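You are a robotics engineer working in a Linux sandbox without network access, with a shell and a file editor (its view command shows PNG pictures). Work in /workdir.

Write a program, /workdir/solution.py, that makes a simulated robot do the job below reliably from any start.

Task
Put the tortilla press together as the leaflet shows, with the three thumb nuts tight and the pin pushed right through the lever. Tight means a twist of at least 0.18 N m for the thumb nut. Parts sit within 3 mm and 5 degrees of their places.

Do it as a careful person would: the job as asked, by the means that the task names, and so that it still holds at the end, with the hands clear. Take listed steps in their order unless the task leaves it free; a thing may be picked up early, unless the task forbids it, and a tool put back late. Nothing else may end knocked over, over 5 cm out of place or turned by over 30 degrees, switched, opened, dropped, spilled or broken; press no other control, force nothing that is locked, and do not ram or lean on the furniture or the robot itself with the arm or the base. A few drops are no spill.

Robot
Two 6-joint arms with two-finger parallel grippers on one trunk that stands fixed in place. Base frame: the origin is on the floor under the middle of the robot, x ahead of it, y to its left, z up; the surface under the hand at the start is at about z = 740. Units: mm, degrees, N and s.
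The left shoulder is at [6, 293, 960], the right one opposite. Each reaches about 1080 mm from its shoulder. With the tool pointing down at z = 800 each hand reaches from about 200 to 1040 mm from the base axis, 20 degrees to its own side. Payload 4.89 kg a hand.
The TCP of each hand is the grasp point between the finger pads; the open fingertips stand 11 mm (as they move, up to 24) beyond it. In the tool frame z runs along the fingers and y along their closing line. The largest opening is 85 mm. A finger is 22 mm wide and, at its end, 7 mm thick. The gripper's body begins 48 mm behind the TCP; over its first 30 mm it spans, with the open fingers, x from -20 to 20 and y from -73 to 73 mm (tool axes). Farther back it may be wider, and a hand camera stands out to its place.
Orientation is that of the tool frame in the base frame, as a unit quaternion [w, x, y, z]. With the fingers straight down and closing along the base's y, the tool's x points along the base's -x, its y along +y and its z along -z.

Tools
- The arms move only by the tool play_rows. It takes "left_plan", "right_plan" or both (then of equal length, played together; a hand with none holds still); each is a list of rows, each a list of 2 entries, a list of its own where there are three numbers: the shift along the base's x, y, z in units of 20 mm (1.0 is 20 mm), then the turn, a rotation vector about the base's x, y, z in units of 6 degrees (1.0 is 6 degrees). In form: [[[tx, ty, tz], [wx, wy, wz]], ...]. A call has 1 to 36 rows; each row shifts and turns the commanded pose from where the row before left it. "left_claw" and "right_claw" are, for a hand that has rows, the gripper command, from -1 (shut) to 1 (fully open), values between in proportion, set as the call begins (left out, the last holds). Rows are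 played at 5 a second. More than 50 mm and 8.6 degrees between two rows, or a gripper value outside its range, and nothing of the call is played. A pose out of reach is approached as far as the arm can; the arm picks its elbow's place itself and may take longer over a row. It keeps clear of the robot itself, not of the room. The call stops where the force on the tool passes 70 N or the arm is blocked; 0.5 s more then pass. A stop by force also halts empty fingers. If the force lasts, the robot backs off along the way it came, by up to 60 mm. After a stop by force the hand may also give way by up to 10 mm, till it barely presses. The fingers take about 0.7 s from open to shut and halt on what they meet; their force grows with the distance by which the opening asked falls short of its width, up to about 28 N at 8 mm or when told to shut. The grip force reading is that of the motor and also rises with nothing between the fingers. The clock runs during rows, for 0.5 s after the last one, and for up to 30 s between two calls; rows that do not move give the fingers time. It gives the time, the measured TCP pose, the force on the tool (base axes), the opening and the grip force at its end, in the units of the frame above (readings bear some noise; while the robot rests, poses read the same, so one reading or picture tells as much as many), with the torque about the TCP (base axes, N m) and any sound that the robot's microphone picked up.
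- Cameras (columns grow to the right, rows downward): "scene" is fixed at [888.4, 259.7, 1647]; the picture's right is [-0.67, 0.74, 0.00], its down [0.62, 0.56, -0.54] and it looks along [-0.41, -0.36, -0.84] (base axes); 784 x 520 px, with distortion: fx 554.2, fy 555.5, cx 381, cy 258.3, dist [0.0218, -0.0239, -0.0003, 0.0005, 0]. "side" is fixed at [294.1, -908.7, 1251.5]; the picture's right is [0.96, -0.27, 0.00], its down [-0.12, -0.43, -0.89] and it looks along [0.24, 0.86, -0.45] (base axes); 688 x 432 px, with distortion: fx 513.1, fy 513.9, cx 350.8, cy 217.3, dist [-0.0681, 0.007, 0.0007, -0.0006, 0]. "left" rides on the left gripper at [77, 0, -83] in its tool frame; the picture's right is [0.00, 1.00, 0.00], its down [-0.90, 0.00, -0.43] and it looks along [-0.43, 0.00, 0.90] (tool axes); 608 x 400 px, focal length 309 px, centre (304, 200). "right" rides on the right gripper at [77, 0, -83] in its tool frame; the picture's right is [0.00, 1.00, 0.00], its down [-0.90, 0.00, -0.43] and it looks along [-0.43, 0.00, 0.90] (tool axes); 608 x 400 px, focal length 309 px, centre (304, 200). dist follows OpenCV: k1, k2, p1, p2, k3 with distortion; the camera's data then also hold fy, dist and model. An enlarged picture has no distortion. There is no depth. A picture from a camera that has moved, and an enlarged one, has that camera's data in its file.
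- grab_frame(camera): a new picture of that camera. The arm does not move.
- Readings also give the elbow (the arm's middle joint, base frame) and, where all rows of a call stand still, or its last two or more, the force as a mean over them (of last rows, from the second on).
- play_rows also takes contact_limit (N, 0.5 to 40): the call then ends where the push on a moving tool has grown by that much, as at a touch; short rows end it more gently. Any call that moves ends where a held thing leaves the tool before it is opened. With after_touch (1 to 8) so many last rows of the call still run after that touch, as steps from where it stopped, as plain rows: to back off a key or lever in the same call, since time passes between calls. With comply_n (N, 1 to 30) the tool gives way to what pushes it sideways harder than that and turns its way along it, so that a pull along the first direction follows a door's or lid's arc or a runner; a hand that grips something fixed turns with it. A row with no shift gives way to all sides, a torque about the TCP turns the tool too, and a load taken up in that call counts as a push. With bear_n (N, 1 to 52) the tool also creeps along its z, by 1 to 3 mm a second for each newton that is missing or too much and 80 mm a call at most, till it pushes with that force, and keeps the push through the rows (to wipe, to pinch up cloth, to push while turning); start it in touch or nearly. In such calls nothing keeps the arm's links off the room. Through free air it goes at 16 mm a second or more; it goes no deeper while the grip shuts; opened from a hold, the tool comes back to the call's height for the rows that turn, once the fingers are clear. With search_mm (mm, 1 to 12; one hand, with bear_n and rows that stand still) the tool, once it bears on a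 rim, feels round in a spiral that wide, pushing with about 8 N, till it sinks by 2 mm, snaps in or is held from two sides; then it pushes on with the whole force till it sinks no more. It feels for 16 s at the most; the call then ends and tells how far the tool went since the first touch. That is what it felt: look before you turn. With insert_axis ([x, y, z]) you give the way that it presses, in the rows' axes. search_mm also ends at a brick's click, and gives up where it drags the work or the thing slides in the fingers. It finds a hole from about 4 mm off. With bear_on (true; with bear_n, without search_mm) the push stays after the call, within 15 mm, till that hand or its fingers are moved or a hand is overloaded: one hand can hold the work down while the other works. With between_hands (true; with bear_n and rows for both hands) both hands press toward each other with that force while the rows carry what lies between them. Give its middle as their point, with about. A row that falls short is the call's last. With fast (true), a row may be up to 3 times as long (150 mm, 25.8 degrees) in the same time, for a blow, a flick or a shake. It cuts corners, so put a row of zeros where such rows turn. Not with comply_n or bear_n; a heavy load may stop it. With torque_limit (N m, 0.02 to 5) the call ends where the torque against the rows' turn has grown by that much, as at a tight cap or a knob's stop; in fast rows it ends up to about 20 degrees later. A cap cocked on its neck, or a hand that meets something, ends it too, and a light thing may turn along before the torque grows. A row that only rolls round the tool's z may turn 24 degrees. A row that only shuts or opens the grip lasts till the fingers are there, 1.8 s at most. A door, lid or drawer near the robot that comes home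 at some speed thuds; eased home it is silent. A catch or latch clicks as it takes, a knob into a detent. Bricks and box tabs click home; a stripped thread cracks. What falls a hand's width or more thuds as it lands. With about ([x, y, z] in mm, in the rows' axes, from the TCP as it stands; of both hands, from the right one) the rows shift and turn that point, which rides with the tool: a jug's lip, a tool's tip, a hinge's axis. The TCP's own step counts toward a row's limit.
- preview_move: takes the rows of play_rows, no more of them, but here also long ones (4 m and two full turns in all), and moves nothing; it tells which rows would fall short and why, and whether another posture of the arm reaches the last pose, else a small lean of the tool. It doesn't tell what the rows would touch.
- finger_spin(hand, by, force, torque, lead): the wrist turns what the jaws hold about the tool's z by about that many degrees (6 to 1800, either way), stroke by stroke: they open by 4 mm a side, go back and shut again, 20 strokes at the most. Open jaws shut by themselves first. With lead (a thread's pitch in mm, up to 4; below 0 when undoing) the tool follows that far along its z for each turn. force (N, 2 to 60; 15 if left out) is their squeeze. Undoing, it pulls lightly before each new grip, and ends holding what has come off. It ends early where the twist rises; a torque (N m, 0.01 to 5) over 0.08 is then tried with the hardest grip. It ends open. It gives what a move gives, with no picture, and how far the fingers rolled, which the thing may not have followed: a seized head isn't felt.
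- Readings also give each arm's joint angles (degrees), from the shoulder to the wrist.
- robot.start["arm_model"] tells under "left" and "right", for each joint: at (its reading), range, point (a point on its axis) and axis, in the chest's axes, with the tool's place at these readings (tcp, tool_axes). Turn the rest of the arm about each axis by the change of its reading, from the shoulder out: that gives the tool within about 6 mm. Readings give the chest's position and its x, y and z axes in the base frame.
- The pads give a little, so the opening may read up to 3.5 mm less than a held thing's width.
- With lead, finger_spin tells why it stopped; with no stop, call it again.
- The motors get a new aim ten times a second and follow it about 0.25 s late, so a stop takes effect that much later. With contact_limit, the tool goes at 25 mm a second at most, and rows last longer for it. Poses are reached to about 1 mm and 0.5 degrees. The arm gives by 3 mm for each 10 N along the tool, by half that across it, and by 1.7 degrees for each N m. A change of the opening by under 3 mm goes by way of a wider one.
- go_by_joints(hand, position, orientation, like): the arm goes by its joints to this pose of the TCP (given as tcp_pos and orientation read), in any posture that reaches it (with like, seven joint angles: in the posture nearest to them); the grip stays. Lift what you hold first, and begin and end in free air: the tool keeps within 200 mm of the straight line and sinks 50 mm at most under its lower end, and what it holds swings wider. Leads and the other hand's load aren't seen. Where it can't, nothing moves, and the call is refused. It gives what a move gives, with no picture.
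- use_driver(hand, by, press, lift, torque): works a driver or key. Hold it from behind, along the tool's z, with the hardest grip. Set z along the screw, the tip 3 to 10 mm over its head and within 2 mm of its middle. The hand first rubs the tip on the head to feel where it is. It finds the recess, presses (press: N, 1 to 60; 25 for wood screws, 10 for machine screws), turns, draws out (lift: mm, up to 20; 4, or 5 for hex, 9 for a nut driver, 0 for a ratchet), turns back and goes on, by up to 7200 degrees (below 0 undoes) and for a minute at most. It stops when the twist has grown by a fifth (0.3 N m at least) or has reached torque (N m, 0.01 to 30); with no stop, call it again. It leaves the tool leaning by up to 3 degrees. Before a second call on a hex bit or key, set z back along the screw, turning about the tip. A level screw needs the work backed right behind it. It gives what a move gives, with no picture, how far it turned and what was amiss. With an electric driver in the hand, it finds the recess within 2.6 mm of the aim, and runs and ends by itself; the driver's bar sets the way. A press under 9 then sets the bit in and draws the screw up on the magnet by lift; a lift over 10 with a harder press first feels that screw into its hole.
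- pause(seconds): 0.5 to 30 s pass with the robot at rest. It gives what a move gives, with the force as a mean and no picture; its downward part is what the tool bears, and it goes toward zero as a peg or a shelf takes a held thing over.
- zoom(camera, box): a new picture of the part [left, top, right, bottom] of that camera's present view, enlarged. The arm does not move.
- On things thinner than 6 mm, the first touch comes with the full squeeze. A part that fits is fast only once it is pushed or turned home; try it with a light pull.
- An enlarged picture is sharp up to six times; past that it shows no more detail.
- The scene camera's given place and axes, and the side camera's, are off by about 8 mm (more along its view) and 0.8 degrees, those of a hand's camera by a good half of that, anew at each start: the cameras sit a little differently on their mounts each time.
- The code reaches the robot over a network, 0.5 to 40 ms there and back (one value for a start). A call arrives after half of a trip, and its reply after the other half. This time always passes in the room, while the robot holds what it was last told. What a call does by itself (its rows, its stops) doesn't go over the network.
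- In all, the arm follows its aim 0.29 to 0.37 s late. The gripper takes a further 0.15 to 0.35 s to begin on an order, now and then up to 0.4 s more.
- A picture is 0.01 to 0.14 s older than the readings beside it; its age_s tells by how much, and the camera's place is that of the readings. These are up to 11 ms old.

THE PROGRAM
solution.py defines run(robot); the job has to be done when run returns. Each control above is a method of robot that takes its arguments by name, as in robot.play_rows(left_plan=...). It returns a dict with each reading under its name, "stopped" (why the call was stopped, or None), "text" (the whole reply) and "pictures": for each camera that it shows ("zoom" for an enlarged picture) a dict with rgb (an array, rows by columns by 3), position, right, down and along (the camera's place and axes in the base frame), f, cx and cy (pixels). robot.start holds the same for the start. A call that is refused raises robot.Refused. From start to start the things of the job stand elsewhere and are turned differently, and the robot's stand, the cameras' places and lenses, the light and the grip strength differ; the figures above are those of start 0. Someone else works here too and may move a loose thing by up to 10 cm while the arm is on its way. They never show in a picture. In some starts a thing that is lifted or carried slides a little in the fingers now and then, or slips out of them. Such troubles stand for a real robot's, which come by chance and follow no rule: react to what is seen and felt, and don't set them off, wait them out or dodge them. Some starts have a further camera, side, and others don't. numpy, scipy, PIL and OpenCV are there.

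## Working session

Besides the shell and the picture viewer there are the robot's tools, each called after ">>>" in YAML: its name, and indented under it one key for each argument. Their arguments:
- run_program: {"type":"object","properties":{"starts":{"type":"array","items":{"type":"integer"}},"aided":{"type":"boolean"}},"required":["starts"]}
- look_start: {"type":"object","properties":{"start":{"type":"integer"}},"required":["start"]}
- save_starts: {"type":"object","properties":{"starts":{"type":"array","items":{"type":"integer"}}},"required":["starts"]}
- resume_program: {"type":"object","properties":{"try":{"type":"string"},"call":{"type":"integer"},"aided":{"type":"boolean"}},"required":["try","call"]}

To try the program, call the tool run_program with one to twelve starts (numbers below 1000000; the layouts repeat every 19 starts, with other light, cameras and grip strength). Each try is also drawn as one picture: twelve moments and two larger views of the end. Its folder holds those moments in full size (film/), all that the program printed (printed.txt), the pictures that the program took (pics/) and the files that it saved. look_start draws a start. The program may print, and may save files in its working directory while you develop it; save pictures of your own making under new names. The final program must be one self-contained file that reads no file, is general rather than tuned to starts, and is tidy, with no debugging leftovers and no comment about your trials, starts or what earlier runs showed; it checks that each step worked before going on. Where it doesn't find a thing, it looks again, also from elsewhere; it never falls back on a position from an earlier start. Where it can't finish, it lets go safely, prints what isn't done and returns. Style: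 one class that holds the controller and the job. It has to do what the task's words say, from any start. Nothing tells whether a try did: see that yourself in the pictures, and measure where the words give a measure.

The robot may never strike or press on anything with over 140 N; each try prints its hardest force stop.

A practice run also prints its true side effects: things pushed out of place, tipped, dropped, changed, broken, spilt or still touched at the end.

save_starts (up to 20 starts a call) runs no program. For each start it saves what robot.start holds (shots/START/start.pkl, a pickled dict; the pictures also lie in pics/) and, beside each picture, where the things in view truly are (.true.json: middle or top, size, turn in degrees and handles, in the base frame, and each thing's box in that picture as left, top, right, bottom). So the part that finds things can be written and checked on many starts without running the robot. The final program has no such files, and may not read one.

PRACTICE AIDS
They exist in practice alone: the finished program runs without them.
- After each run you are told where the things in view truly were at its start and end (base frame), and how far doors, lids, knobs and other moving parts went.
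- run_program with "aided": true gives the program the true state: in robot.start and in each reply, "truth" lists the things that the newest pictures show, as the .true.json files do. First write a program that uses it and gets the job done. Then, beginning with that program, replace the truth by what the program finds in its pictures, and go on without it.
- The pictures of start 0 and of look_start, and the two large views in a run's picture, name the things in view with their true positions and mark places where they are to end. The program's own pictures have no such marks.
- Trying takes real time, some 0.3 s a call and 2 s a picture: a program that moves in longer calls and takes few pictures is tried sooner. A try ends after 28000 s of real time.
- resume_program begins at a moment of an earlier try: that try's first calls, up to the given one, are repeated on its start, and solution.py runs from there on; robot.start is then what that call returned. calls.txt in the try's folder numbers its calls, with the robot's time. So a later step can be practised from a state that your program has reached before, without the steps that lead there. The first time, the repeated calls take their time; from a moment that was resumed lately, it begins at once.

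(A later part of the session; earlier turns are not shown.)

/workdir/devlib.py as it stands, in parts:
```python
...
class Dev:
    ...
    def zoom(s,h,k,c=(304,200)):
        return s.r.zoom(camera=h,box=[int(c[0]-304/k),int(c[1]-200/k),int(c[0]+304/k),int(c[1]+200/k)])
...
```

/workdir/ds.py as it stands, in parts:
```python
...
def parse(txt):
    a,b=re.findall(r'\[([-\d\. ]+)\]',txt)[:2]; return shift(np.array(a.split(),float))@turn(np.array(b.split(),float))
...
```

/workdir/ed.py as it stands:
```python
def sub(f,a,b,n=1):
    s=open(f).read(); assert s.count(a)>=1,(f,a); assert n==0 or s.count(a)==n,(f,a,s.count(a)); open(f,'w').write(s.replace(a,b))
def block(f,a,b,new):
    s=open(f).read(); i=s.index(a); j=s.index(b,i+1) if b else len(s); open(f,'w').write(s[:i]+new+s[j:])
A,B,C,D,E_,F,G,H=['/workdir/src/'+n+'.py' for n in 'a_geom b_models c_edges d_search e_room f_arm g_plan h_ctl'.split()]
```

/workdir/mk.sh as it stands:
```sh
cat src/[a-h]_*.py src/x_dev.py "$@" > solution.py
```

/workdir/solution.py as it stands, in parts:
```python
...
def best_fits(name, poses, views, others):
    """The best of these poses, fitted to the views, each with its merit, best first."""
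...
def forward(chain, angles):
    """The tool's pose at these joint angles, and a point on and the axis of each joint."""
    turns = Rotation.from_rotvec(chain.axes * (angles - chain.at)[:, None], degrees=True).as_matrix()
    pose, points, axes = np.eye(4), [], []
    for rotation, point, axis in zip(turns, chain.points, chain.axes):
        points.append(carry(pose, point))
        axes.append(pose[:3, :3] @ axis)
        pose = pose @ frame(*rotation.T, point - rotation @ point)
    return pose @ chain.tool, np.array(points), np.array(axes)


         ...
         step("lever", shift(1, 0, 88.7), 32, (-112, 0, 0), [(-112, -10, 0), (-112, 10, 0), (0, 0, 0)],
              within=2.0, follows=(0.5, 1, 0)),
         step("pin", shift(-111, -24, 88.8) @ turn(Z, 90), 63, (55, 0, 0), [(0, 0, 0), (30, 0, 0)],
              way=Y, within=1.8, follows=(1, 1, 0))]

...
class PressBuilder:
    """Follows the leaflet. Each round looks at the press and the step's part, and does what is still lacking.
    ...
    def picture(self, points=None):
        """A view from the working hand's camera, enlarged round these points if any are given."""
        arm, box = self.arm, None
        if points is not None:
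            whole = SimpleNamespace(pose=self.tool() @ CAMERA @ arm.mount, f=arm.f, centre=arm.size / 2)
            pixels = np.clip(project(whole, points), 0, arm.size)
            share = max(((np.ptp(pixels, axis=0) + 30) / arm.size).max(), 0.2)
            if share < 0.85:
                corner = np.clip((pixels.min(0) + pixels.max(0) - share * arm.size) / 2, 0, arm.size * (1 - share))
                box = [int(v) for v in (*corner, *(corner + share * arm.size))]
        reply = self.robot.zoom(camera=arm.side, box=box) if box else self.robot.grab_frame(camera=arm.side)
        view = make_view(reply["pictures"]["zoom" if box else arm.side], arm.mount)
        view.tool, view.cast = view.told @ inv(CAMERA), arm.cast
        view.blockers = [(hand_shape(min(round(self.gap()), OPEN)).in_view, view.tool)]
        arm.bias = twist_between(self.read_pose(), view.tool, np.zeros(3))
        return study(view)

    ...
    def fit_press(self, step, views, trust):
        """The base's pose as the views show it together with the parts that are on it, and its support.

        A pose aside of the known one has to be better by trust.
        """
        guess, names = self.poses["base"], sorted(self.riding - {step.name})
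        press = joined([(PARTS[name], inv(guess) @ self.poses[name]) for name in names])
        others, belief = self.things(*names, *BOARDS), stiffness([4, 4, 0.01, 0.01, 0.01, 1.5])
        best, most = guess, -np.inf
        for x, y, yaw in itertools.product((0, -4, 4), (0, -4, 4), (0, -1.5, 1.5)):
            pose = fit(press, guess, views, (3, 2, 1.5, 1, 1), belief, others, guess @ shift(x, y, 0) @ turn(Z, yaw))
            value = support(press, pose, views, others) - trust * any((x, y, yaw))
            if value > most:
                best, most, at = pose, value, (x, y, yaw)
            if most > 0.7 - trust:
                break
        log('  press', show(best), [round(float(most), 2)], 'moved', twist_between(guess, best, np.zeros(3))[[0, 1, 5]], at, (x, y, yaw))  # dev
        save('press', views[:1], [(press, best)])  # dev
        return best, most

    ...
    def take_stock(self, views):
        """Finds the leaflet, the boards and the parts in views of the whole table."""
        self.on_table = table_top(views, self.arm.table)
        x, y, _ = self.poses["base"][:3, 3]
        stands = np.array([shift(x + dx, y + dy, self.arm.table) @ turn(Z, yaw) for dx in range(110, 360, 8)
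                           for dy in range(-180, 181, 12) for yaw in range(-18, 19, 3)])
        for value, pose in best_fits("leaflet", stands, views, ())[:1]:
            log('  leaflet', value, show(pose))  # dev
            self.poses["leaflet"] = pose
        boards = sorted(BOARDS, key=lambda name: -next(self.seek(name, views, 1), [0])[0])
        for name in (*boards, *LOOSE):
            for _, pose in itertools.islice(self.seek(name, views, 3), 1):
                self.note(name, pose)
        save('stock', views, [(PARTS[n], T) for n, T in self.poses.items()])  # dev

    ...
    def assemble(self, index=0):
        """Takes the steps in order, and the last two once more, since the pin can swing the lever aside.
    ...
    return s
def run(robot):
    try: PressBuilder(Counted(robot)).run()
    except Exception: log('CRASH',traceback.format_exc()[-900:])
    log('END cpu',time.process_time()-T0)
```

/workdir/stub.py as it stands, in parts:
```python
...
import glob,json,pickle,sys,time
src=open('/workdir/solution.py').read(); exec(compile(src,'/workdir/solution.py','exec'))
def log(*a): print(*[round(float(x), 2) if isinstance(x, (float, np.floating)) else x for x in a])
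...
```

```bash
cd /workdir && sed -n 391,770p src/h_ctl.py
```

```text
        play = twist_between(FORK_SEAT, inv(base) @ self.poses["fork"], (0, 0, 64))[:3]
        return base @ shift(play * step.follows) @ step.seat

    def way(self, step):
        return self.poses["base"][:3, :3] @ step.way

    def backed(self, step, pose, share=1.0):
        """A pose at the seat, taken back along the step's way to where the part hovers."""
        return shift(-share * step.hover * self.way(step)) @ pose

    def misses(self, step):
        """How far the part's probes are from their places, in the press's axes."""
        seat, pose = self.seat(step), self.poses[step.name]
        misses = min((carry(pose @ same, step.probes) - carry(seat, step.probes) for same in PARTS[step.name].same),
                     key=np.linalg.norm)
        return misses @ self.poses["base"][:3, :3]

    def placing(self, step, held, width, room=0.0):
        """The tool's best pose for putting a part that is held so on its seat; None if there is none."""
        goals = [self.seat(step) @ same @ inv(held) for same in PARTS[step.name].same]
        things = self.things(step.name)

        def extra(goal):
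            if joints_for(self.arm.chain, self.backed(step, goal, 1.2)) is None:
                return np.inf
            return self.awkwardness(goal, (width, width + 6), things, room)

        return cheapest([(lean(-goal[:3, 2]) / 8, goal) for goal in goals if lean(-goal[:3, 2]) < 25], extra)

    def best_grasp(self, step, candidates, things):
        """The best of these grasps of the step's part: one with which it can be seated, or else at least be righted."""
        name, pose = step.name, self.poses[step.name]
        own, options = [(PARTS[name].solids, pose)], []
        for grasp in candidates:
            slant = lean(-pose[:3, :3] @ grasp.tool[:3, 2])
            if slant < 62:
                whim = self.chance.uniform(0, min(self.troubles, 3))
                options.append((grasp.dislike + slant / 10 + max(0, grasp.askew - MOST_LEAN + 5) / 2 + whim, grasp))

        def extra(grasp):
            tool = pose @ grasp.tool
            cost = self.awkwardness(tool, (grasp.width, grasp.width + 12), things)
            if cost == np.inf or joints_for(self.arm.chain, tool @ shift(0, 0, -60)) is None:
                return np.inf
            if clearance(carry(tool, hand_shape(grasp.width + 12).outline), own, self.arm.table) < 1.2:
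                return np.inf
            return cost + 8 * (grasp.exact and self.placing(step, inv(grasp.tool), grasp.width, 1.5) is None)

        return cheapest(options, extra)

    def choose_grasp(self, step):
        """A grasp that has room. Failing that, the fingers feel for one among the loose things, which may have moved."""
        name, things = step.name, self.things(step.name)
        grasp = self.best_grasp(step, grasps(name), things)
        grasp = grasp or self.best_grasp(step, makeshift_grasps(name, self.poses[name]), things)
        if grasp is None and self.balks[name, self.arm.side]:
            grasp = self.best_grasp(step, grasps(name), self.things(name, "pin's rest", *set(LOOSE) - self.riding))
        return grasp

    def resting_place(self, step):
        """The tool's pose for setting the load down on a free spot, as nearly upright as the hand can turn it.

        What would tip back from there is laid on its side, its top toward the robot, to be righted with the next grip.
        """
        model, held, here, seat = PARTS[self.load.name], self.load.held, self.tool(), self.seat(step)
        held = min((held @ same for same in model.same), key=lambda pose: pose[2, 2])
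        up = held[:3, 2]
        on_side = lean(-up) > MOST_LEAN + model.rights
        if on_side:
            up = unit(up[2] * up - Z + 1e-6 * X)
        heights, things = relief(self.things(), self.arm.table, 15), self.things()
        spots = [carry(self.poses[board], (x, y, 8)) for board in BOARDS if board in self.poses
                 for x in range(-100, 101, 40) for y in (-50, 0, 50)] + [self.load.came_from]
        gaps = (self.load.width, self.load.width + 10)
        points = np.vstack([carry(held, model.corners), *(hand_shape(gap).corners - 0.5 * Z for gap in gaps)])
        askew, axis = lean(-up), unit(np.cross(-Z, up) + 1e-6 * Y)
        options = []
        for slant in {min(askew, most) for most in (MOST_LEAN, MOST_LEAN - 10, 30, 0)}:
            upright = turn_onto(turn(axis, slant)[:3, :3] @ -Z, Z)
            low = min(carry(upright, points[:len(model.corners)])[:, 2].min() - 0.5,
                      carry(upright, points[len(model.corners):])[:, 2].min() - 2.5)
            for spin, spot in itertools.product(turns(Z, 12), spots):
                tool = spin @ upright
                tool[:3, 3] = spot - np.r_[carry(tool @ held, model.middle)[:2], low]
                route = np.linalg.norm(spot - here[:3, 3]) + 2 * np.linalg.norm(spot - seat[:3, 3])
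                cost = (askew - slant) / 4 + route / 200 + self.chance.uniform(0, 0.3)
                if on_side:
                    cost += 4 * (tool @ held)[0, 2]
                elif self.load.name in ("plate", "block", "lever"):
                    cost += np.linalg.norm(turn_between(tool @ held, seat)) / 60
                options.append((cost, (tool, spot[2])))

        def extra(option):
            tool, floor = option
            if heights[cell(carry(tool @ held, model.outline))].max() > floor + 3:
                return np.inf
            return self.awkwardness(tool, gaps, things)

        return (cheapest(options, extra) or (None,))[0]

    # ------------------------------------------------------------ handling

    def reach_for(self, name, goal, gap):
        """Brings the open fingers round a part, after a last look that it is still there."""
        model, pose = PARTS[name], self.poses[name]
        self.travel(goal @ shift(0, 0, -45), gap)
        view, others = self.picture(carry(pose, model.corners)), self.things(name, "pin's rest")
        seen = fit(model, pose, [view], (2.5, 2, 1.5, 1), stiffness([1, 1, 1, 1, 1, 1]), others)
        log('  before', name, support(model, seen, [view], others), twist_between(pose, seen, model.middle))  # dev
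        save('before ' + name, [view], [(model, seen)])  # dev
        if support(model, seen, [view], others) < 0.33 or np.linalg.norm(twist_between(pose, seen, model.middle)[:3]) > 4:
            raise RuntimeError(f"the {name} is no longer where it was")
        self.settle(goal @ shift(0, 0, -45), way=goal[:3, 2], within=1.5)
        if not self.feel(goal, 6):
            raise RuntimeError(f"the fingers met something by the {name}")
        self.settle(goal, within=1.0)

    def pick(self, step, grasp):
        name = step.name
        goal = self.poses[name] @ grasp.tool
        log('  grasp', name, 'slant', lean(-goal[:3, 2]), 'askew', grasp.askew, 'dislike', grasp.dislike, grasp.exact, 'yaw', heading(-goal[:3, 0]))  # dev
        self.reach_for(name, goal, grasp.width + 12)
        off = twist_between(np.eye(4), inv(self.tool()) @ goal, np.zeros(3)) * [1, 0, 1, 0, 1, 0]
        self.play([STILL] * 3, 0)
        width = grasp.width if grasp.exact else max(round(self.gap()), 9)
        if not self.grips(width):
            raise RuntimeError(f"the fingers didn't close on the {name} as they should")
        under = carry(self.poses[name], PARTS[name].corners)
        self.load = SimpleNamespace(name=name, width=width, held=nudge(inv(grasp.tool), off, np.zeros(3)),
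                                    came_from=np.r_[under[:, :2].mean(0), under[:, 2].min()])
        self.riding.discard(name)

    def check_grip(self):
        """Measures whether the load has slid or swung in the fingers.

        One picture tells little of the distance, so that is set to suit a slide straight down.
        """
        name, model, others = self.load.name, PARTS[self.load.name], self.things(*BOARDS)
        views = [self.picture(carry(self.tool() @ self.load.held, model.corners))]
        guess, axes = views[0].tool @ self.load.held, views[0].tool[:3, :3]
        pads = carry(inv(self.load.held), (0, 0, tip_reach(self.load.width) - 10))
        borne_out = functools.partial(support, model, views=views, others=others, long=4)
        down, firm = unit(axes[2, 1] * axes[:, 1] - Z), stiffness([0.3, 0.3, 0.2, 0.2, 0.3, 0.3], axes)
        pose = max((fit(model, shift(slide * down) @ guess, views, (1.5, 1), firm, others) for slide in range(-3, 27)),
                   key=borne_out)
        log('  grip', name, borne_out(pose), twist_between(self.load.held, inv(views[0].tool) @ pose, model.middle).round(1))  # dev
        for swing in (7, 40):
            if borne_out(pose) < 0.56:
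                swung = refine(name, guess, views, [6, 0.4, 9, 0.4, swing, 0.6], others, axes, 10 + swing // 2, pads)
                log('  swung', name, borne_out(swung), twist_between(self.load.held, inv(views[0].tool) @ swung, model.middle).round(1))  # dev
                if borne_out(swung) > borne_out(pose) + 0.12:
                    pose = swung
        save('held ' + name, views, [(model, pose)])  # dev
        if borne_out(pose) < 0.42:
            raise RuntimeError(f"the {name} sits badly in the fingers")
        ray, slide = unit(carry(pose, pads) - views[0].pose[:3, 3]), carry(pose, pads) - carry(guess, pads)
        farther = np.clip(-slide[:2] @ ray[:2] / (ray[:2] @ ray[:2] + 0.03), -2.5, 2.5)
        log('  slide', slide, slide + farther * ray, 'turn', turn_between(guess, pose) @ axes)  # dev
        self.load.held = inv(views[0].tool) @ shift(farther * ray) @ pose

    def check_press(self, step):
        """Makes sure, from where the hand is, that the press still stands where it was measured."""
        view = self.picture()
        view.blockers.append((PARTS[self.load.name].solids, view.tool @ self.load.held))
        pose, value = self.fit_press(step, [view], 0.12)
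        if value < 0.3 or np.linalg.norm(twist_between(self.poses["base"], pose, step.seat[:3, 3])[:3]) > 4:
            raise RuntimeError("the press is no longer where it was")

    def let_go(self):
        """Opens the fingers a little and draws them back."""
        load, self.load = self.load, None
        self.poses[load.name] = self.tool() @ load.held
        self.play([STILL] * 3, load.width + 7)
        self.move(self.tool() @ shift(0, 0, -40), mm=10)

    def set_down(self, step):
        goal = self.resting_place(step)
        if goal is None:
            raise RuntimeError(f"there is no free spot for the {self.load.name}")
        log('  set down', self.load.name, show(goal @ self.load.held), 'slant', lean(-goal[:3, 2]))  # dev
        self.travel(shift(0, 0, 14) @ goal)
        self.feel(goal, 5, mm=3)
        name = self.load.name
        self.let_go()
        self.poses[name] = tidy(name, self.poses[name])

    def seat_goal(self, step):
        goal = self.placing(step, self.load.held, self.load.width)
        if goal is None:
            raise RuntimeError(f"the {step.name} can't be seated as it is held")
        return goal

    def hover(self, step):
        """Carries the load to just off its seat, and lines it up."""
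        self.travel(self.backed(step, self.seat_goal(step), 1.15))
        self.check_grip()
        self.check_press(step)
        goal = self.backed(step, self.seat_goal(step))
        if np.abs(twist_between(self.tool(), goal, np.zeros(3))[3:]).max() > 20:
            self.travel(goal)
        elif not self.feel(goal):
            raise RuntimeError(f"the {step.name} met something off its seat")
        self.settle(goal, carry(self.load.held, step.lead), self.way(step))

    def lacking(self, step):
        """How far the load has still to go to its seat."""
        return (carry(self.seat(step), step.lead) - carry(self.tool() @ self.load.held, step.lead)) @ self.way(step)

    def push_home(self, step):
        """Takes the load along its way to the seat. Where it catches, a part that goes down feels round for its
        hole; the pin, which could shove the press away, only gives way to the side."""
        way, sideways = self.way(step), step.name == "pin"
        remedy = {"comply_n": 1} if sideways else {"search_mm": 3, "bear_n": 5, "insert_axis": way.tolist()}
        for attempt in range(5 if sideways else 3):
            if attempt:
                self.play([STILL] * 8, **remedy)
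                log('  remedy', 'lacking', self.lacking(step), self.reading[self.arm.side + "_contact_force"], note(self.reading)[:1])  # dev
            self.feel(shift(way * (self.lacking(step) + 3)) @ self.tool(), 5, mm=2)
            log('  pushed', step.name, 'lacking', self.lacking(step), self.reading[self.arm.side + "_contact_force"], self.reading[self.arm.side + "_torque"])  # dev
            if self.lacking(step) < 4:
                return
        if not sideways or self.lacking(step) > step.hover / 2:
            self.feel(shift(way * (self.lacking(step) - step.hover)) @ self.tool(), 14)
            raise RuntimeError(f"the {step.name} doesn't go home")

    def twist_to(self, twist, grip):
        """Turns a nut on with the hardest grip; tells whether it got this tight. If not, the hand goes back to grip."""
        self.reading = self.robot.finger_spin(hand=self.arm.side, by=50, lead=1.0, torque=twist, force=60)
        log('  spin', twist, note(self.reading))  # dev
        if "torque asked for" in (self.reading["stopped"] or ""):
            return True
        self.move(grip, gap=36)
        return False

    def tighten(self, step):
        """Screws a nut down stroke by stroke till it is tight."""
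        name, seat = step.name, self.seat(step)
        height = np.clip(self.poses[name][2, 3] - seat[2, 3], -THREAD, 2)

        def grip_pose(yaw, height):
            return shift(seat[:3, 3] + (height + tip_reach(27) + 0.3) * Z) @ turn(Z, heading(seat[:3, 0]) + yaw) @ DOWN

        things = self.things(name)
        cost = {yaw: self.awkwardness(grip_pose(yaw, -THREAD + 1), (27, 42), things, 0.5) for yaw in range(-180, 180, 10)}
        sweeps = {first: max(cost[wrap(first - back)] for back in range(0, STROKE + 1, 10)) for first in cost}
        first = min(sweeps, key=sweeps.get)
        if sweeps[first] == np.inf:
            self.balks[name, self.arm.side] += 1
            raise RuntimeError(f"there is no room to turn the {name}")
        log('  tighten', name, 'yaw', first, sweeps[first], 'height', height)  # dev
        self.reach_for(name, grip_pose(first, height), 38)
        for stroke in range(55):
            stiff = self.play([STILL] + [[[0, 0, 0], [0, 0, -STROKE / 48]]] * 8, 0, torque_limit=0.1)
            if not self.grips(27):
                raise RuntimeError(f"the fingers lost the {name}")
            height = max(height - STROKE / 360, -THREAD)
            self.play([STILL] + rows_along([self.tool(), grip_pose(first, height)]) + [STILL], 36)
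            if stiff and any(self.twist_to(twist, grip_pose(first, height)) for twist in TWISTS):
                self.tight.add(name)
                break
        self.move(self.tool() @ shift(0, 0, -40), mm=10)

    # ------------------------------------------------------------ the job

    def work(self, step):
        """One round of a step. Tells whether the step is found to be done."""
        name = step.name
        if name in self.poses:
            self.use(self.arm_for(step, self.poses[name]))
        self.find_press(step)
        arm = self.arm
        self.find(step)
        if self.arm is not arm:
            self.find_press(step)
        misses = self.misses(step)
        along = misses @ step.way
        across = np.linalg.norm(misses - np.outer(along, step.way), axis=1).max()
        log('  misses', name, 'along', along, 'across', across, misses.round(1).tolist() if across < 10 else '')  # dev
        if name in NUTS and across < 2.5 and -4 < along.min() and along.max() < THREAD + 3:
            self.riding.add(name)
            if name in self.tight and along.mean() > THREAD - 2.5:
                return True
            self.tight.discard(name)
            self.tighten(step)
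            return False
        if np.linalg.norm(misses * [1, 1, 0.75], axis=1).max() < step.within:
            self.riding.add(name)
            return True
        if name in self.done:
            self.done.remove(name)
            raise RuntimeError(f"the {name} seems to have left its place")
        self.fetch(step, across, along)
        return False

    def fetch(self, step, across, along):
        """Takes the step's part, which is this far from its seat, there; or sets it down better for the next grip."""
        name, grasp = step.name, self.choose_grasp(step)
        if grasp is None:
            self.balks[name, self.arm.side] += 1
            raise RuntimeError(f"the {name} can't be gripped where it lies")
        self.pick(step, grasp)
        if name in ("plate", "lever") and across < 10 and np.abs(along).max() < 2.5:
            self.settle(self.seat_goal(step), way=Z, within=0.4)
        elif name != "pin" or across > 12 or along.mean() < 8 - step.hover:
            if not self.feel(shift(0, 0, 20) @ self.tool(), 9 if name == "plate" else 6):
                self.let_go()
                raise RuntimeError(f"the {name} doesn't come free")
            self.check_grip()
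            if not grasp.exact or self.placing(step, self.load.held, self.load.width) is None:
                self.balks[name, self.arm.side] += 1
                self.set_down(step)
                return
            self.hover(step)
        self.push_home(step)
        self.let_go()
        self.poses[name] = self.seat(step)
        self.riding.add(name)

    def attempt(self, action, *arguments):
        """The action's result, or None if it met trouble."""
        try:
            return action(*arguments)
        except (RuntimeError, self.robot.Refused) as trouble:
            print("Trouble:", trouble)
            log('TROUBLE', trouble)  # dev
            self.troubles += 1

    def lower_load(self):
        self.feel(shift(0, 0, -200) @ self.tool(), 5)
        self.let_go()

    def empty_hand(self, step):
        """After trouble: sets down what is held, opens the fingers and draws the hand back."""
        for action in (self.check_grip, functools.partial(self.set_down, step), self.lower_load):
            if self.load:
                self.attempt(action)
        self.play([STILL] * 3, max(self.gap(), 30) + 6)
        if self.tool()[2, 3] < self.arm.table + TALLEST + 30:
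            self.feel(self.tool() @ shift(0, 0, -40), 25)

    def prepare(self):
        views = []
        for arm in self.arms:
            self.use(arm)
            views += self.calibrate()
        self.take_stock(views)
        return True

    def assemble(self, index=0):
        """Takes the steps in order, and the last two once more, since the pin can swing the lever aside.

        After trouble it first makes sure that the part of the step before still sits as it should.
        Gives the steps that are left.
        """
        steps = STEPS + STEPS[-2:]
        rounds = [0] * len(steps)
        while index < len(steps) and rounds[index] < ROUNDS:
            step = steps[index]
            rounds[index] += 1
            log('ROUND', step.name, rounds[index], self.arm.side); checkpoint(self, index)  # dev
            outcome = self.attempt(self.work, step)
            if outcome:
                self.done.add(step.name)
                index += 1
                if not any(rounds[index:]):
                    self.troubles = 0
            elif outcome is None:
                self.attempt(self.empty_hand, step)
                if index and steps[index - 1].name not in NUTS:
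                    index -= 1
        return steps[index:]

    def run(self):
        left = STEPS
        if any(self.attempt(self.prepare) for _ in range(3)):
            self.troubles = 0
            left = self.assemble()
        self.attempt(self.park)
        names = ", ".join(dict.fromkeys(step.name for step in left))
        print(f"Not done, or not made sure of: {names}." if left else "The press is together.")
```

```bash
cd /workdir && ls runs | tail -15; ls runs/031_start83 | head -20; sed -n 278,288p runs/031_start83/calls.txt | cut -c1-400; echo; sed -n 122,134p runs/031_start87/calls.txt | cut -c1-400; grep -n -B8 -A12 "didn't close" runs/031_start83/log.txt | cut -c1-220;  grep -n -B8 -A12 "didn't close" runs/031_start87/log.txt | cut -c1-220
```

```text
029_start76
029_start79
029_start82
029_start84
030_start74
031_start74
031_start77
031_start78
031_start79
031_start80
031_start81
031_start83
031_start85
031_start86
031_start87
calls.txt
film
film.png
log.txt
ov_001_c46_stock.jpg
ov_002_c46_stock.jpg
ov_003_c46_stock.jpg
ov_004_c46_stock.jpg
ov_005_c46_stock.jpg
ov_006_c46_stock.jpg
ov_007_c46_stock.jpg
ov_008_c46_stock.jpg
ov_009_c46_stock.jpg
ov_010_c46_stock.jpg
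ov_011_c50_press.jpg
ov_012_c54_plate.jpg
ov_013_c54_plate.jpg
ov_014_c57_before_plate.jpg
ov_015_c61_held_plate.jpg
ov_016_c64_held_plate.jpg
278 700.8 s zoom
279 707.4 s play_rows
280 710.7 s play_rows
281 710.8 s zoom
282 713.8 s play_rows
283 715.7 s play_rows
284 717.6 s play_rows
285 720.3 s play_rows
286 722.0 s play_rows
287 725.1 s play_rows
288 725.2 s zoom

122 291.5 s zoom
123 298.8 s play_rows
124 302.1 s play_rows
125 302.1 s zoom
126 305.1 s play_rows
127 306.3 s play_rows
128 308.2 s play_rows
129 310.1 s play_rows
130 312.8 s play_rows
131 314.5 s play_rows
132 318.6 s play_rows
133 318.6 s zoom
134 322.8 s play_rows
119-[274]   press [451.2  -1.5 740. ][-0.  -0.  -1.8] [0.7] moved [-0.04 -0.02 -0.03] (0, 0, 0) (0, 0, 0)
120-[274]   base [451.2  -1.5 740. ][-0.   0.  -1.8] [-0.01 -0.02  0.01]
121-[278]   find second nut [ 452.3 -294.4  756.9][ -0.   -0.  -52.3] [0.87, 0.86, 0.86, 0.49] [108, 108, 107, 52] merit 0.89 off 2.02
122-[278]   misses second nut along [34.06 34.06] across 373.2 
123-[278]   grasp second nut slant 0.0 askew 0.0 dislike 0.0 True yaw -7.34
124-[281]   before second nut 0.8 [-0.06 -0.3   0.22  0.18  0.48  0.03]
125-[281]     settled 0 [ 0.52  0.5  -0.    0.19 -0.03 -0.03]
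126-[282]     settled 0 [-0.68 -0.3  -0.64  0.3  -0.04 -0.15]
127:[283] TROUBLE the fingers didn't close on the second nut as they should
128-[285] ROUND fork 3 right
129-[290]   press [451.7  -1.4 740. ][ 0.   0.  -1.8] [0.71] moved [0.52 0.08 0.05] (0, 0, 0) (0, 0, 0)
130-[290]   base [451.6  -1.3 740. ][ 0.   0.  -1.8] [-0.08  0.12  0.01]
131-[294]   find fork [340.4   2.8 765.9][ 0.1  0.1 -1.6] [0.83, 0.83, 0.83] [432, 432, 432] merit 0.82 off 0.27
132-[294]   misses fork along [-0.85 -0.84 -0.84] across 0.73 [[-0.1, 0.6, 0.8], [-0.4, 0.6, 0.8], [-0.2, 0.6, 0.8]]
133-[294] ROUND second nut 2 right
134-[298]   press [451.6  -1.3 740. ][-0.  -0.  -1.8] [0.72] moved [ 0.02 -0.06 -0.04] (0, 0, 0) (0, 0, 0)
135-[298]   base [451.6  -1.3 740. ][ 0.  -0.  -1.7] [-0.05 -0.01  0.09]
136-[302]   seek second nut [(0.37, [452.0, -346.0, 774.0], 112), (0.37, [446.0, -347.0, 774.0], 112)]
137-[302]   find second nut [ 452.1 -346.1  773.6][-92.6 -70.7 -41.4] [0.68, 0.0, 0.0, 0.0] [30, -53, -53, -74] merit 0.37 off 54.41
138-[310]   seek second nut [(0.76, [543.0, -302.0, 756.0], 1), (0.76, [543.0, -302.0, 756.0], 3)]
139-[314]   find second nut [ 542.3 -301.6  756.9][-0.6  0.2  5.5] [0.82, 0.81, 0.82, 0.46] [99, 98, 99, 44] merit 0.84 off 1.52
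65-[118]   press [701.8  60.9 740.1][  -0.     0.  -176.5] [0.63] moved [-0.47  0.57  0.2 ] (0, 0, 0) (4, 4, 1.5)
66-[118]   base [701.8  61.1 740.1][  -0.     0.  -176.3] [-0.03  0.13  0.13]
67-[122]   find first nut [ 665.5 -216.8  756.6][ -0.1   0.6 158.5] [0.87, 0.86, 0.87, 0.5] [108, 108, 108, 54] merit 0.87 off 3.89
68-[122]   misses first nut along [50.67 50.67] across 281.51 
69-[122]   grasp first nut slant 0.0 askew 0.0 dislike 0.0 True yaw 53.53
70-[125]   before first nut 0.82 [-0.17 -0.18  0.36  0.22  0.14  0.31]
71-[125]     settled 0 [-0.03 -0.15 -0.   -0.23  0.35 -0.27]
72-[127]     settled 1 [ 0.37 -0.35  0.34 -0.02 -0.31  0.14]
73:[128] TROUBLE the fingers didn't close on the first nut as they should
74-[130] ROUND block 3 right
75-[135]   press [701.5  61.4 740.1][  -0.     0.  -176.2] [0.69] moved [-0.3   0.35  0.09] (0, 0, 0) (0, 0, 0)
76-[135]   base [701.5  61.3 740.1][  -0.     0.  -176.2] [ 0.04 -0.06  0.  ]
77-[139]   find block [597.4  54.6 787.4][   0.2    0.2 -176.2] [0.84, 0.84, 0.84, 0.65] [251, 251, 251, 168] merit 0.85 off 0.27
78-[139]   misses block along [-0.55 -0.56 -0.56] across 0.35 [[0.3, -0.1, 0.6], [0.3, -0.1, 0.6], [0.3, -0.1, 0.6]]
79-[139] ROUND first nut 2 right
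80-[143]   press [701.4  61.3 740.1][  -0.     0.  -176.2] [0.73] moved [-0.11 -0.02  0.03] (0, 0, 0) (0, 0, 0)
81-[143]   base [701.5  61.3 740.1][  -0.     0.  -176.2] [ 0.15 -0.07 -0.03]
82-[147]   seek first nut [(0.26, [671.0, -168.0, 794.0], 58), (0.24, [700.0, -167.0, 775.0], 87)]
83-[147]   find first nut [ 671.5 -167.6  794.3][-50.4 -28.7   9.4] [0.38, 0.02, 0.02, 0.04] [5, -50, -40, -63] merit 0.26 off 62.27
84-[155]   seek first nut [(0.71, [593.0, -190.0, 756.0], 1), (0.71, [593.0, -190.0, 756.0], 1)]
85-[159]   find first nut [ 593.8 -190.4  756.8][   0.    -0.  -116.1] [0.86, 0.86, 0.86, 0.51] [108, 107, 107, 57] merit 0.89 off 0.87
```

```bash
cd /workdir && cat > final.py <<'EOF'
import glob, re
HEAD = '''"""Puts the tortilla press together: plate, hinge block and its nut, fork and its two nuts, lever, pin.

The parts are found by fitting their shapes to the hand cameras' pictures. Each step is looked at
again after it has been done, and is repeated till it is seen to be right.
"""
'''
TAIL = '''

def run(robot):
    PressBuilder(robot).run()
'''
parts = []
for f in sorted(glob.glob('src/[a-h]_*.py')):
    parts.append(''.join(l for l in open(f) if not l.rstrip().endswith('# dev')).strip('\n'))
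s = HEAD + '\n\n\n'.join(parts) + '\n' + TAIL
def sub(a, b):
    global s
    assert s.count(a) == 1, a
    s = s.replace(a, b)
sub('def assemble(self, index=0):', 'def assemble(self):')
sub('        rounds = [0] * len(steps)\n', '        index, rounds = 0, [0] * len(steps)\n')
sub('best, most, at = pose, value, (x, y, yaw)', 'best, most = pose, value')
sub('''        for value, pose in best_fits("leaflet", stands, views, ())[:1]:''', '''        for _, pose in best_fits("leaflet", stands, views, ())[:1]:''')
s = re.sub(r'\n{4,}', '\n\n\n', s)
open('solution.py', 'w').write(s)
EOF
python3 final.py && python3 -c "
import ast,sys,builtins
src=open('solution.py').read()
t=ast.parse(src)
import collections
names=collections.Counter()
for n in ast.walk(t):
    if isinstance(n,ast.Name) and isinstance(n.ctx,ast.Load): names[n.id]+=1
    if isinstance(n,ast.Attribute): names[n.attr]+=1
defs=[]
for n in t.body:
    if isinstance(n,(ast.FunctionDef,ast.ClassDef)): defs.append(n.name)
    if isinstance(n,ast.ClassDef): defs+= [m.name for m in n.body if isinstance(m,ast.FunctionDef)]
    if isinstance(n,ast.Assign):
        for x in ast.walk(n.targets[0]):
            if isinstance(x,ast.Name): defs.append(x.id)
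    if isinstance(n,(ast.Import,ast.ImportFrom)): defs+=[a.asname or a.name for a in n.names]
print('unused',[d for d in defs if not names[d]])
# unused locals
for f in ast.walk(t):
    if isinstance(f,ast.FunctionDef):
        st={x.id for x in ast.walk(f) if isinstance(x,ast.Name) and isinstance(x.ctx,ast.Store)}|{a.arg for a in f.args.args}
        ld={x.id for x in ast.walk(f) if isinstance(x,ast.Name) and isinstance(x.ctx,ast.Load)}
        u=st-ld-{'_','self'}
        if u: print(f.name,u)
allst={x.id for x in ast.walk(t) if isinstance(x,ast.Name) and isinstance(x.ctx,ast.Store)}|set(defs)|{a.arg for f in ast.walk(t) if isinstance(f,ast.arguments) for a in f.args+[f.vararg,f.kwarg] if a}|{f.name for f in ast.walk(t) if isinstance(f,ast.FunctionDef)}|set(dir(builtins))
print('undefined',{x.id for x in ast.walk(t) if isinstance(x,ast.Name)}-allst)
"; wc solution.py; grep -n "log(\|save(\|checkpoint\|show(\|# dev\|open(" solution.py; awk 'length>125' solution.py | wc -l; python3 -c "import solution"; grep -n -A3 -B3 "^# -----" solution.py | head -120; which pyflakes flake8 pylint
```

```text
unused ['__init__']
tighten {'stroke'}
undefined {'trouble'}
 1707 10693 88121 solution.py
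453:    ratios, cast = np.log(colours / colours[:, 1:2]), np.zeros(3)
482:    light = np.log(rgb + 25)
0
16-X, Y, Z = np.eye(3)
17-
18-
19:# ---------------------------------------------------------------- poses (4 x 4, mm)
20-
21-def unit(v):
22-    return v / np.maximum(np.linalg.norm(v, axis=-1, keepdims=True), 1e-9)
--
80-    return np.degrees(np.arccos(np.clip(v[..., 2], -1, 1)))
81-
82-
83:# ---------------------------------------------------------------- shapes
84-
85-def prism(outline, axis, low, high, paint):
86-    """A convex outline in the two other coordinates, drawn out along one coordinate axis."""
--
207-    return points[seen], tangents[seen], line[seen]
208-
209-
210:# ---------------------------------------------------------------- the parts
211-# The press's frame: x runs from the fork to the hinge, z up, the origin under the base's middle.
212-
213-def base_shape():
--
287-         "leaflet": shape([prism([(0, 0), (40, 0), (136, 265), (135, 265)], 1, -210, 210, "grey")], mark="grey")}
288-
289-
290:# ---------------------------------------------------------------- the hand
291-
292-CAMERA = frame(Y, unit(np.array([-0.9027, 0, -0.4303])), unit(np.array([-0.4303, 0, 0.9027])), (77, 0, -83))
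293-DOWN = turn(Y, 180)
--
316-    return shape(solids, spacing=4, in_view=seen)
317-
318-
319:# ---------------------------------------------------------------- pictures
320-
321-def make_view(picture, mount=np.eye(4)):
322-    """A picture with its camera's pose; mount corrects the camera's place on the hand."""
--
440-    return good - 0.3 * count
441-
442-
443:# ---------------------------------------------------------------- finding parts
444-
445-PAINTS = ("dark", "light", "pale", "red", "brass", "black", "grey")
446-EDGE_SPOTS, FACE_SPOTS = 48, 32
--
747-    return pose, mount
748-
749-
750:# ---------------------------------------------------------------- the room on the table
751-
752-CELL, CORNER = 3.0, np.array([180.0, -780.0])
753-GRID = CORNER + CELL * np.mgrid[:360, :500].transpose(1, 2, 0)
--
796-    return least
797-
798-
799:# ---------------------------------------------------------------- the arms
800-
801-JOINTS = (0, 1, 3, 4, 5, 6)
802-STILL = [[0, 0, 0], [0, 0, 0]]
--
865-    return rows
866-
867-
868:# ---------------------------------------------------------------- the leaflet's steps, and grasps
869-
870-def step(name, seat, hover, lead, probes, way=-Z, within=2.5, follows=(0, 0, 0)):
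871-    """A part goes along way onto its seat in the press's frame, from hover mm off.
--
958-    return camera @ inv(CAMERA)
959-
960-
961:# ---------------------------------------------------------------- the controller
962-
963-OPEN = 85            # the widest gap, mm
964-TALLEST = 105        # no part stands higher than this over the tablewhich: no pyflakes in (/usr/local/sbin:/usr/local/bin:/usr/sbin:/usr/bin:/sbin:/bin)
which: no flake8 in (/usr/local/sbin:/usr/local/bin:/usr/sbin:/usr/bin:/sbin:/bin)
which: no pylint in (/usr/local/sbin:/usr/local/bin:/usr/sbin:/usr/bin:/sbin:/bin)
```

```bash
cd /workdir && python3 - <<'EOF'
from ed import *
import re
sub(H,'for stroke in range(55):','for _ in range(55):')
sub(H,'except (RuntimeError, self.robot.Refused) as trouble:','except (RuntimeError, ValueError, self.robot.Refused) as trouble:')
sub(H,'arm, box = self.arm, None','arm, crop = self.arm, None')
sub(H,'box = [int(v) for v in (*corner','crop = [int(v) for v in (*corner')
sub(H,'self.robot.zoom(camera=arm.side, box=box) if box else','self.robot.zoom(camera=arm.side, box=crop) if crop else')
sub(H,'["zoom" if box else arm.side]','["zoom" if crop else arm.side]')
sub(F,'    turns = Rotation.from_rotvec(chain.axes','    rotations = Rotation.from_rotvec(chain.axes')
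sub(F,'in zip(turns, chain.points','in zip(rotations, chain.points')
s=open(G).read()
s=re.sub(r'(?<![_\w])step\(', 'make_step(', s)
s=s.replace('''              within=2.0, follows''','''                   within=2.0, follows''').replace('''              way=Y, within=1.8''','''                   way=Y, within=1.8''')
open(G,'w').write(s)
EOF
python3 final.py && python3 -c "import solution" && sed -n 868,900p solution.py && awk 'length>122{print length": "$0}' solution.py
```

```text
# ---------------------------------------------------------------- the leaflet's steps, and grasps

def make_step(name, seat, hover, lead, probes, way=-Z, within=2.5, follows=(0, 0, 0)):
    """A part goes along way onto its seat in the press's frame, from hover mm off.

    lead is its point that has to meet first; it is seated when its probes are within so many mm.
    The fork has play on its studs; follows tells by what share of that the seat moves along each axis.
    """
    return SimpleNamespace(name=name, seat=seat, hover=hover, lead=np.array(lead, float), probes=probes,
                           way=way, within=within, follows=follows)


THREAD = 5.8    # how far a nut goes down from where its thread takes, to tight
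FORK_SEAT = shift(-111, 0, 25)


def nut_step(name, x, y, tight):
    return make_step(name, shift(x, y, tight + THREAD), 12, (0, 0, -8.5), [(0, 0, -8.5), (0, 0, 8.5)])


STEPS = [make_step("plate", shift(-11.85, 0, 25), 20, (103.2, 0, 10), [(103.2, 0, 10), (20, -50, 0), (20, 50, 0)]),
         make_step("block", shift(104.05, 0, 46.8), 30, (10.45, 0, -6), [(10.45, -34, 0), (10.45, 34, 0), (-20, 0, 0)]),
         nut_step(NUTS[0], 114.5, 0, 61.4),
         make_step("fork", FORK_SEAT, 29, (0, 0, 0), [(0, -60, 0), (0, 60, 0), (0, 0, 64)]),
         nut_step(NUTS[1], -111, 60.2, 45.1),
         nut_step(NUTS[2], -111, -60.2, 45.1),
         make_step("lever", shift(1, 0, 88.7), 32, (-112, 0, 0), [(-112, -10, 0), (-112, 10, 0), (0, 0, 0)],
                   within=2.0, follows=(0.5, 1, 0)),
         make_step("pin", shift(-111, -24, 88.8) @ turn(Z, 90), 63, (55, 0, 0), [(0, 0, 0), (30, 0, 0)],
                   way=Y, within=1.8, follows=(1, 1, 0))]


@functools.cache
124:         for k, (values, free) in enumerate(((fits, view.free[edge]), (view.paints[*face, wanted[sides]], view.free[face]))):
```

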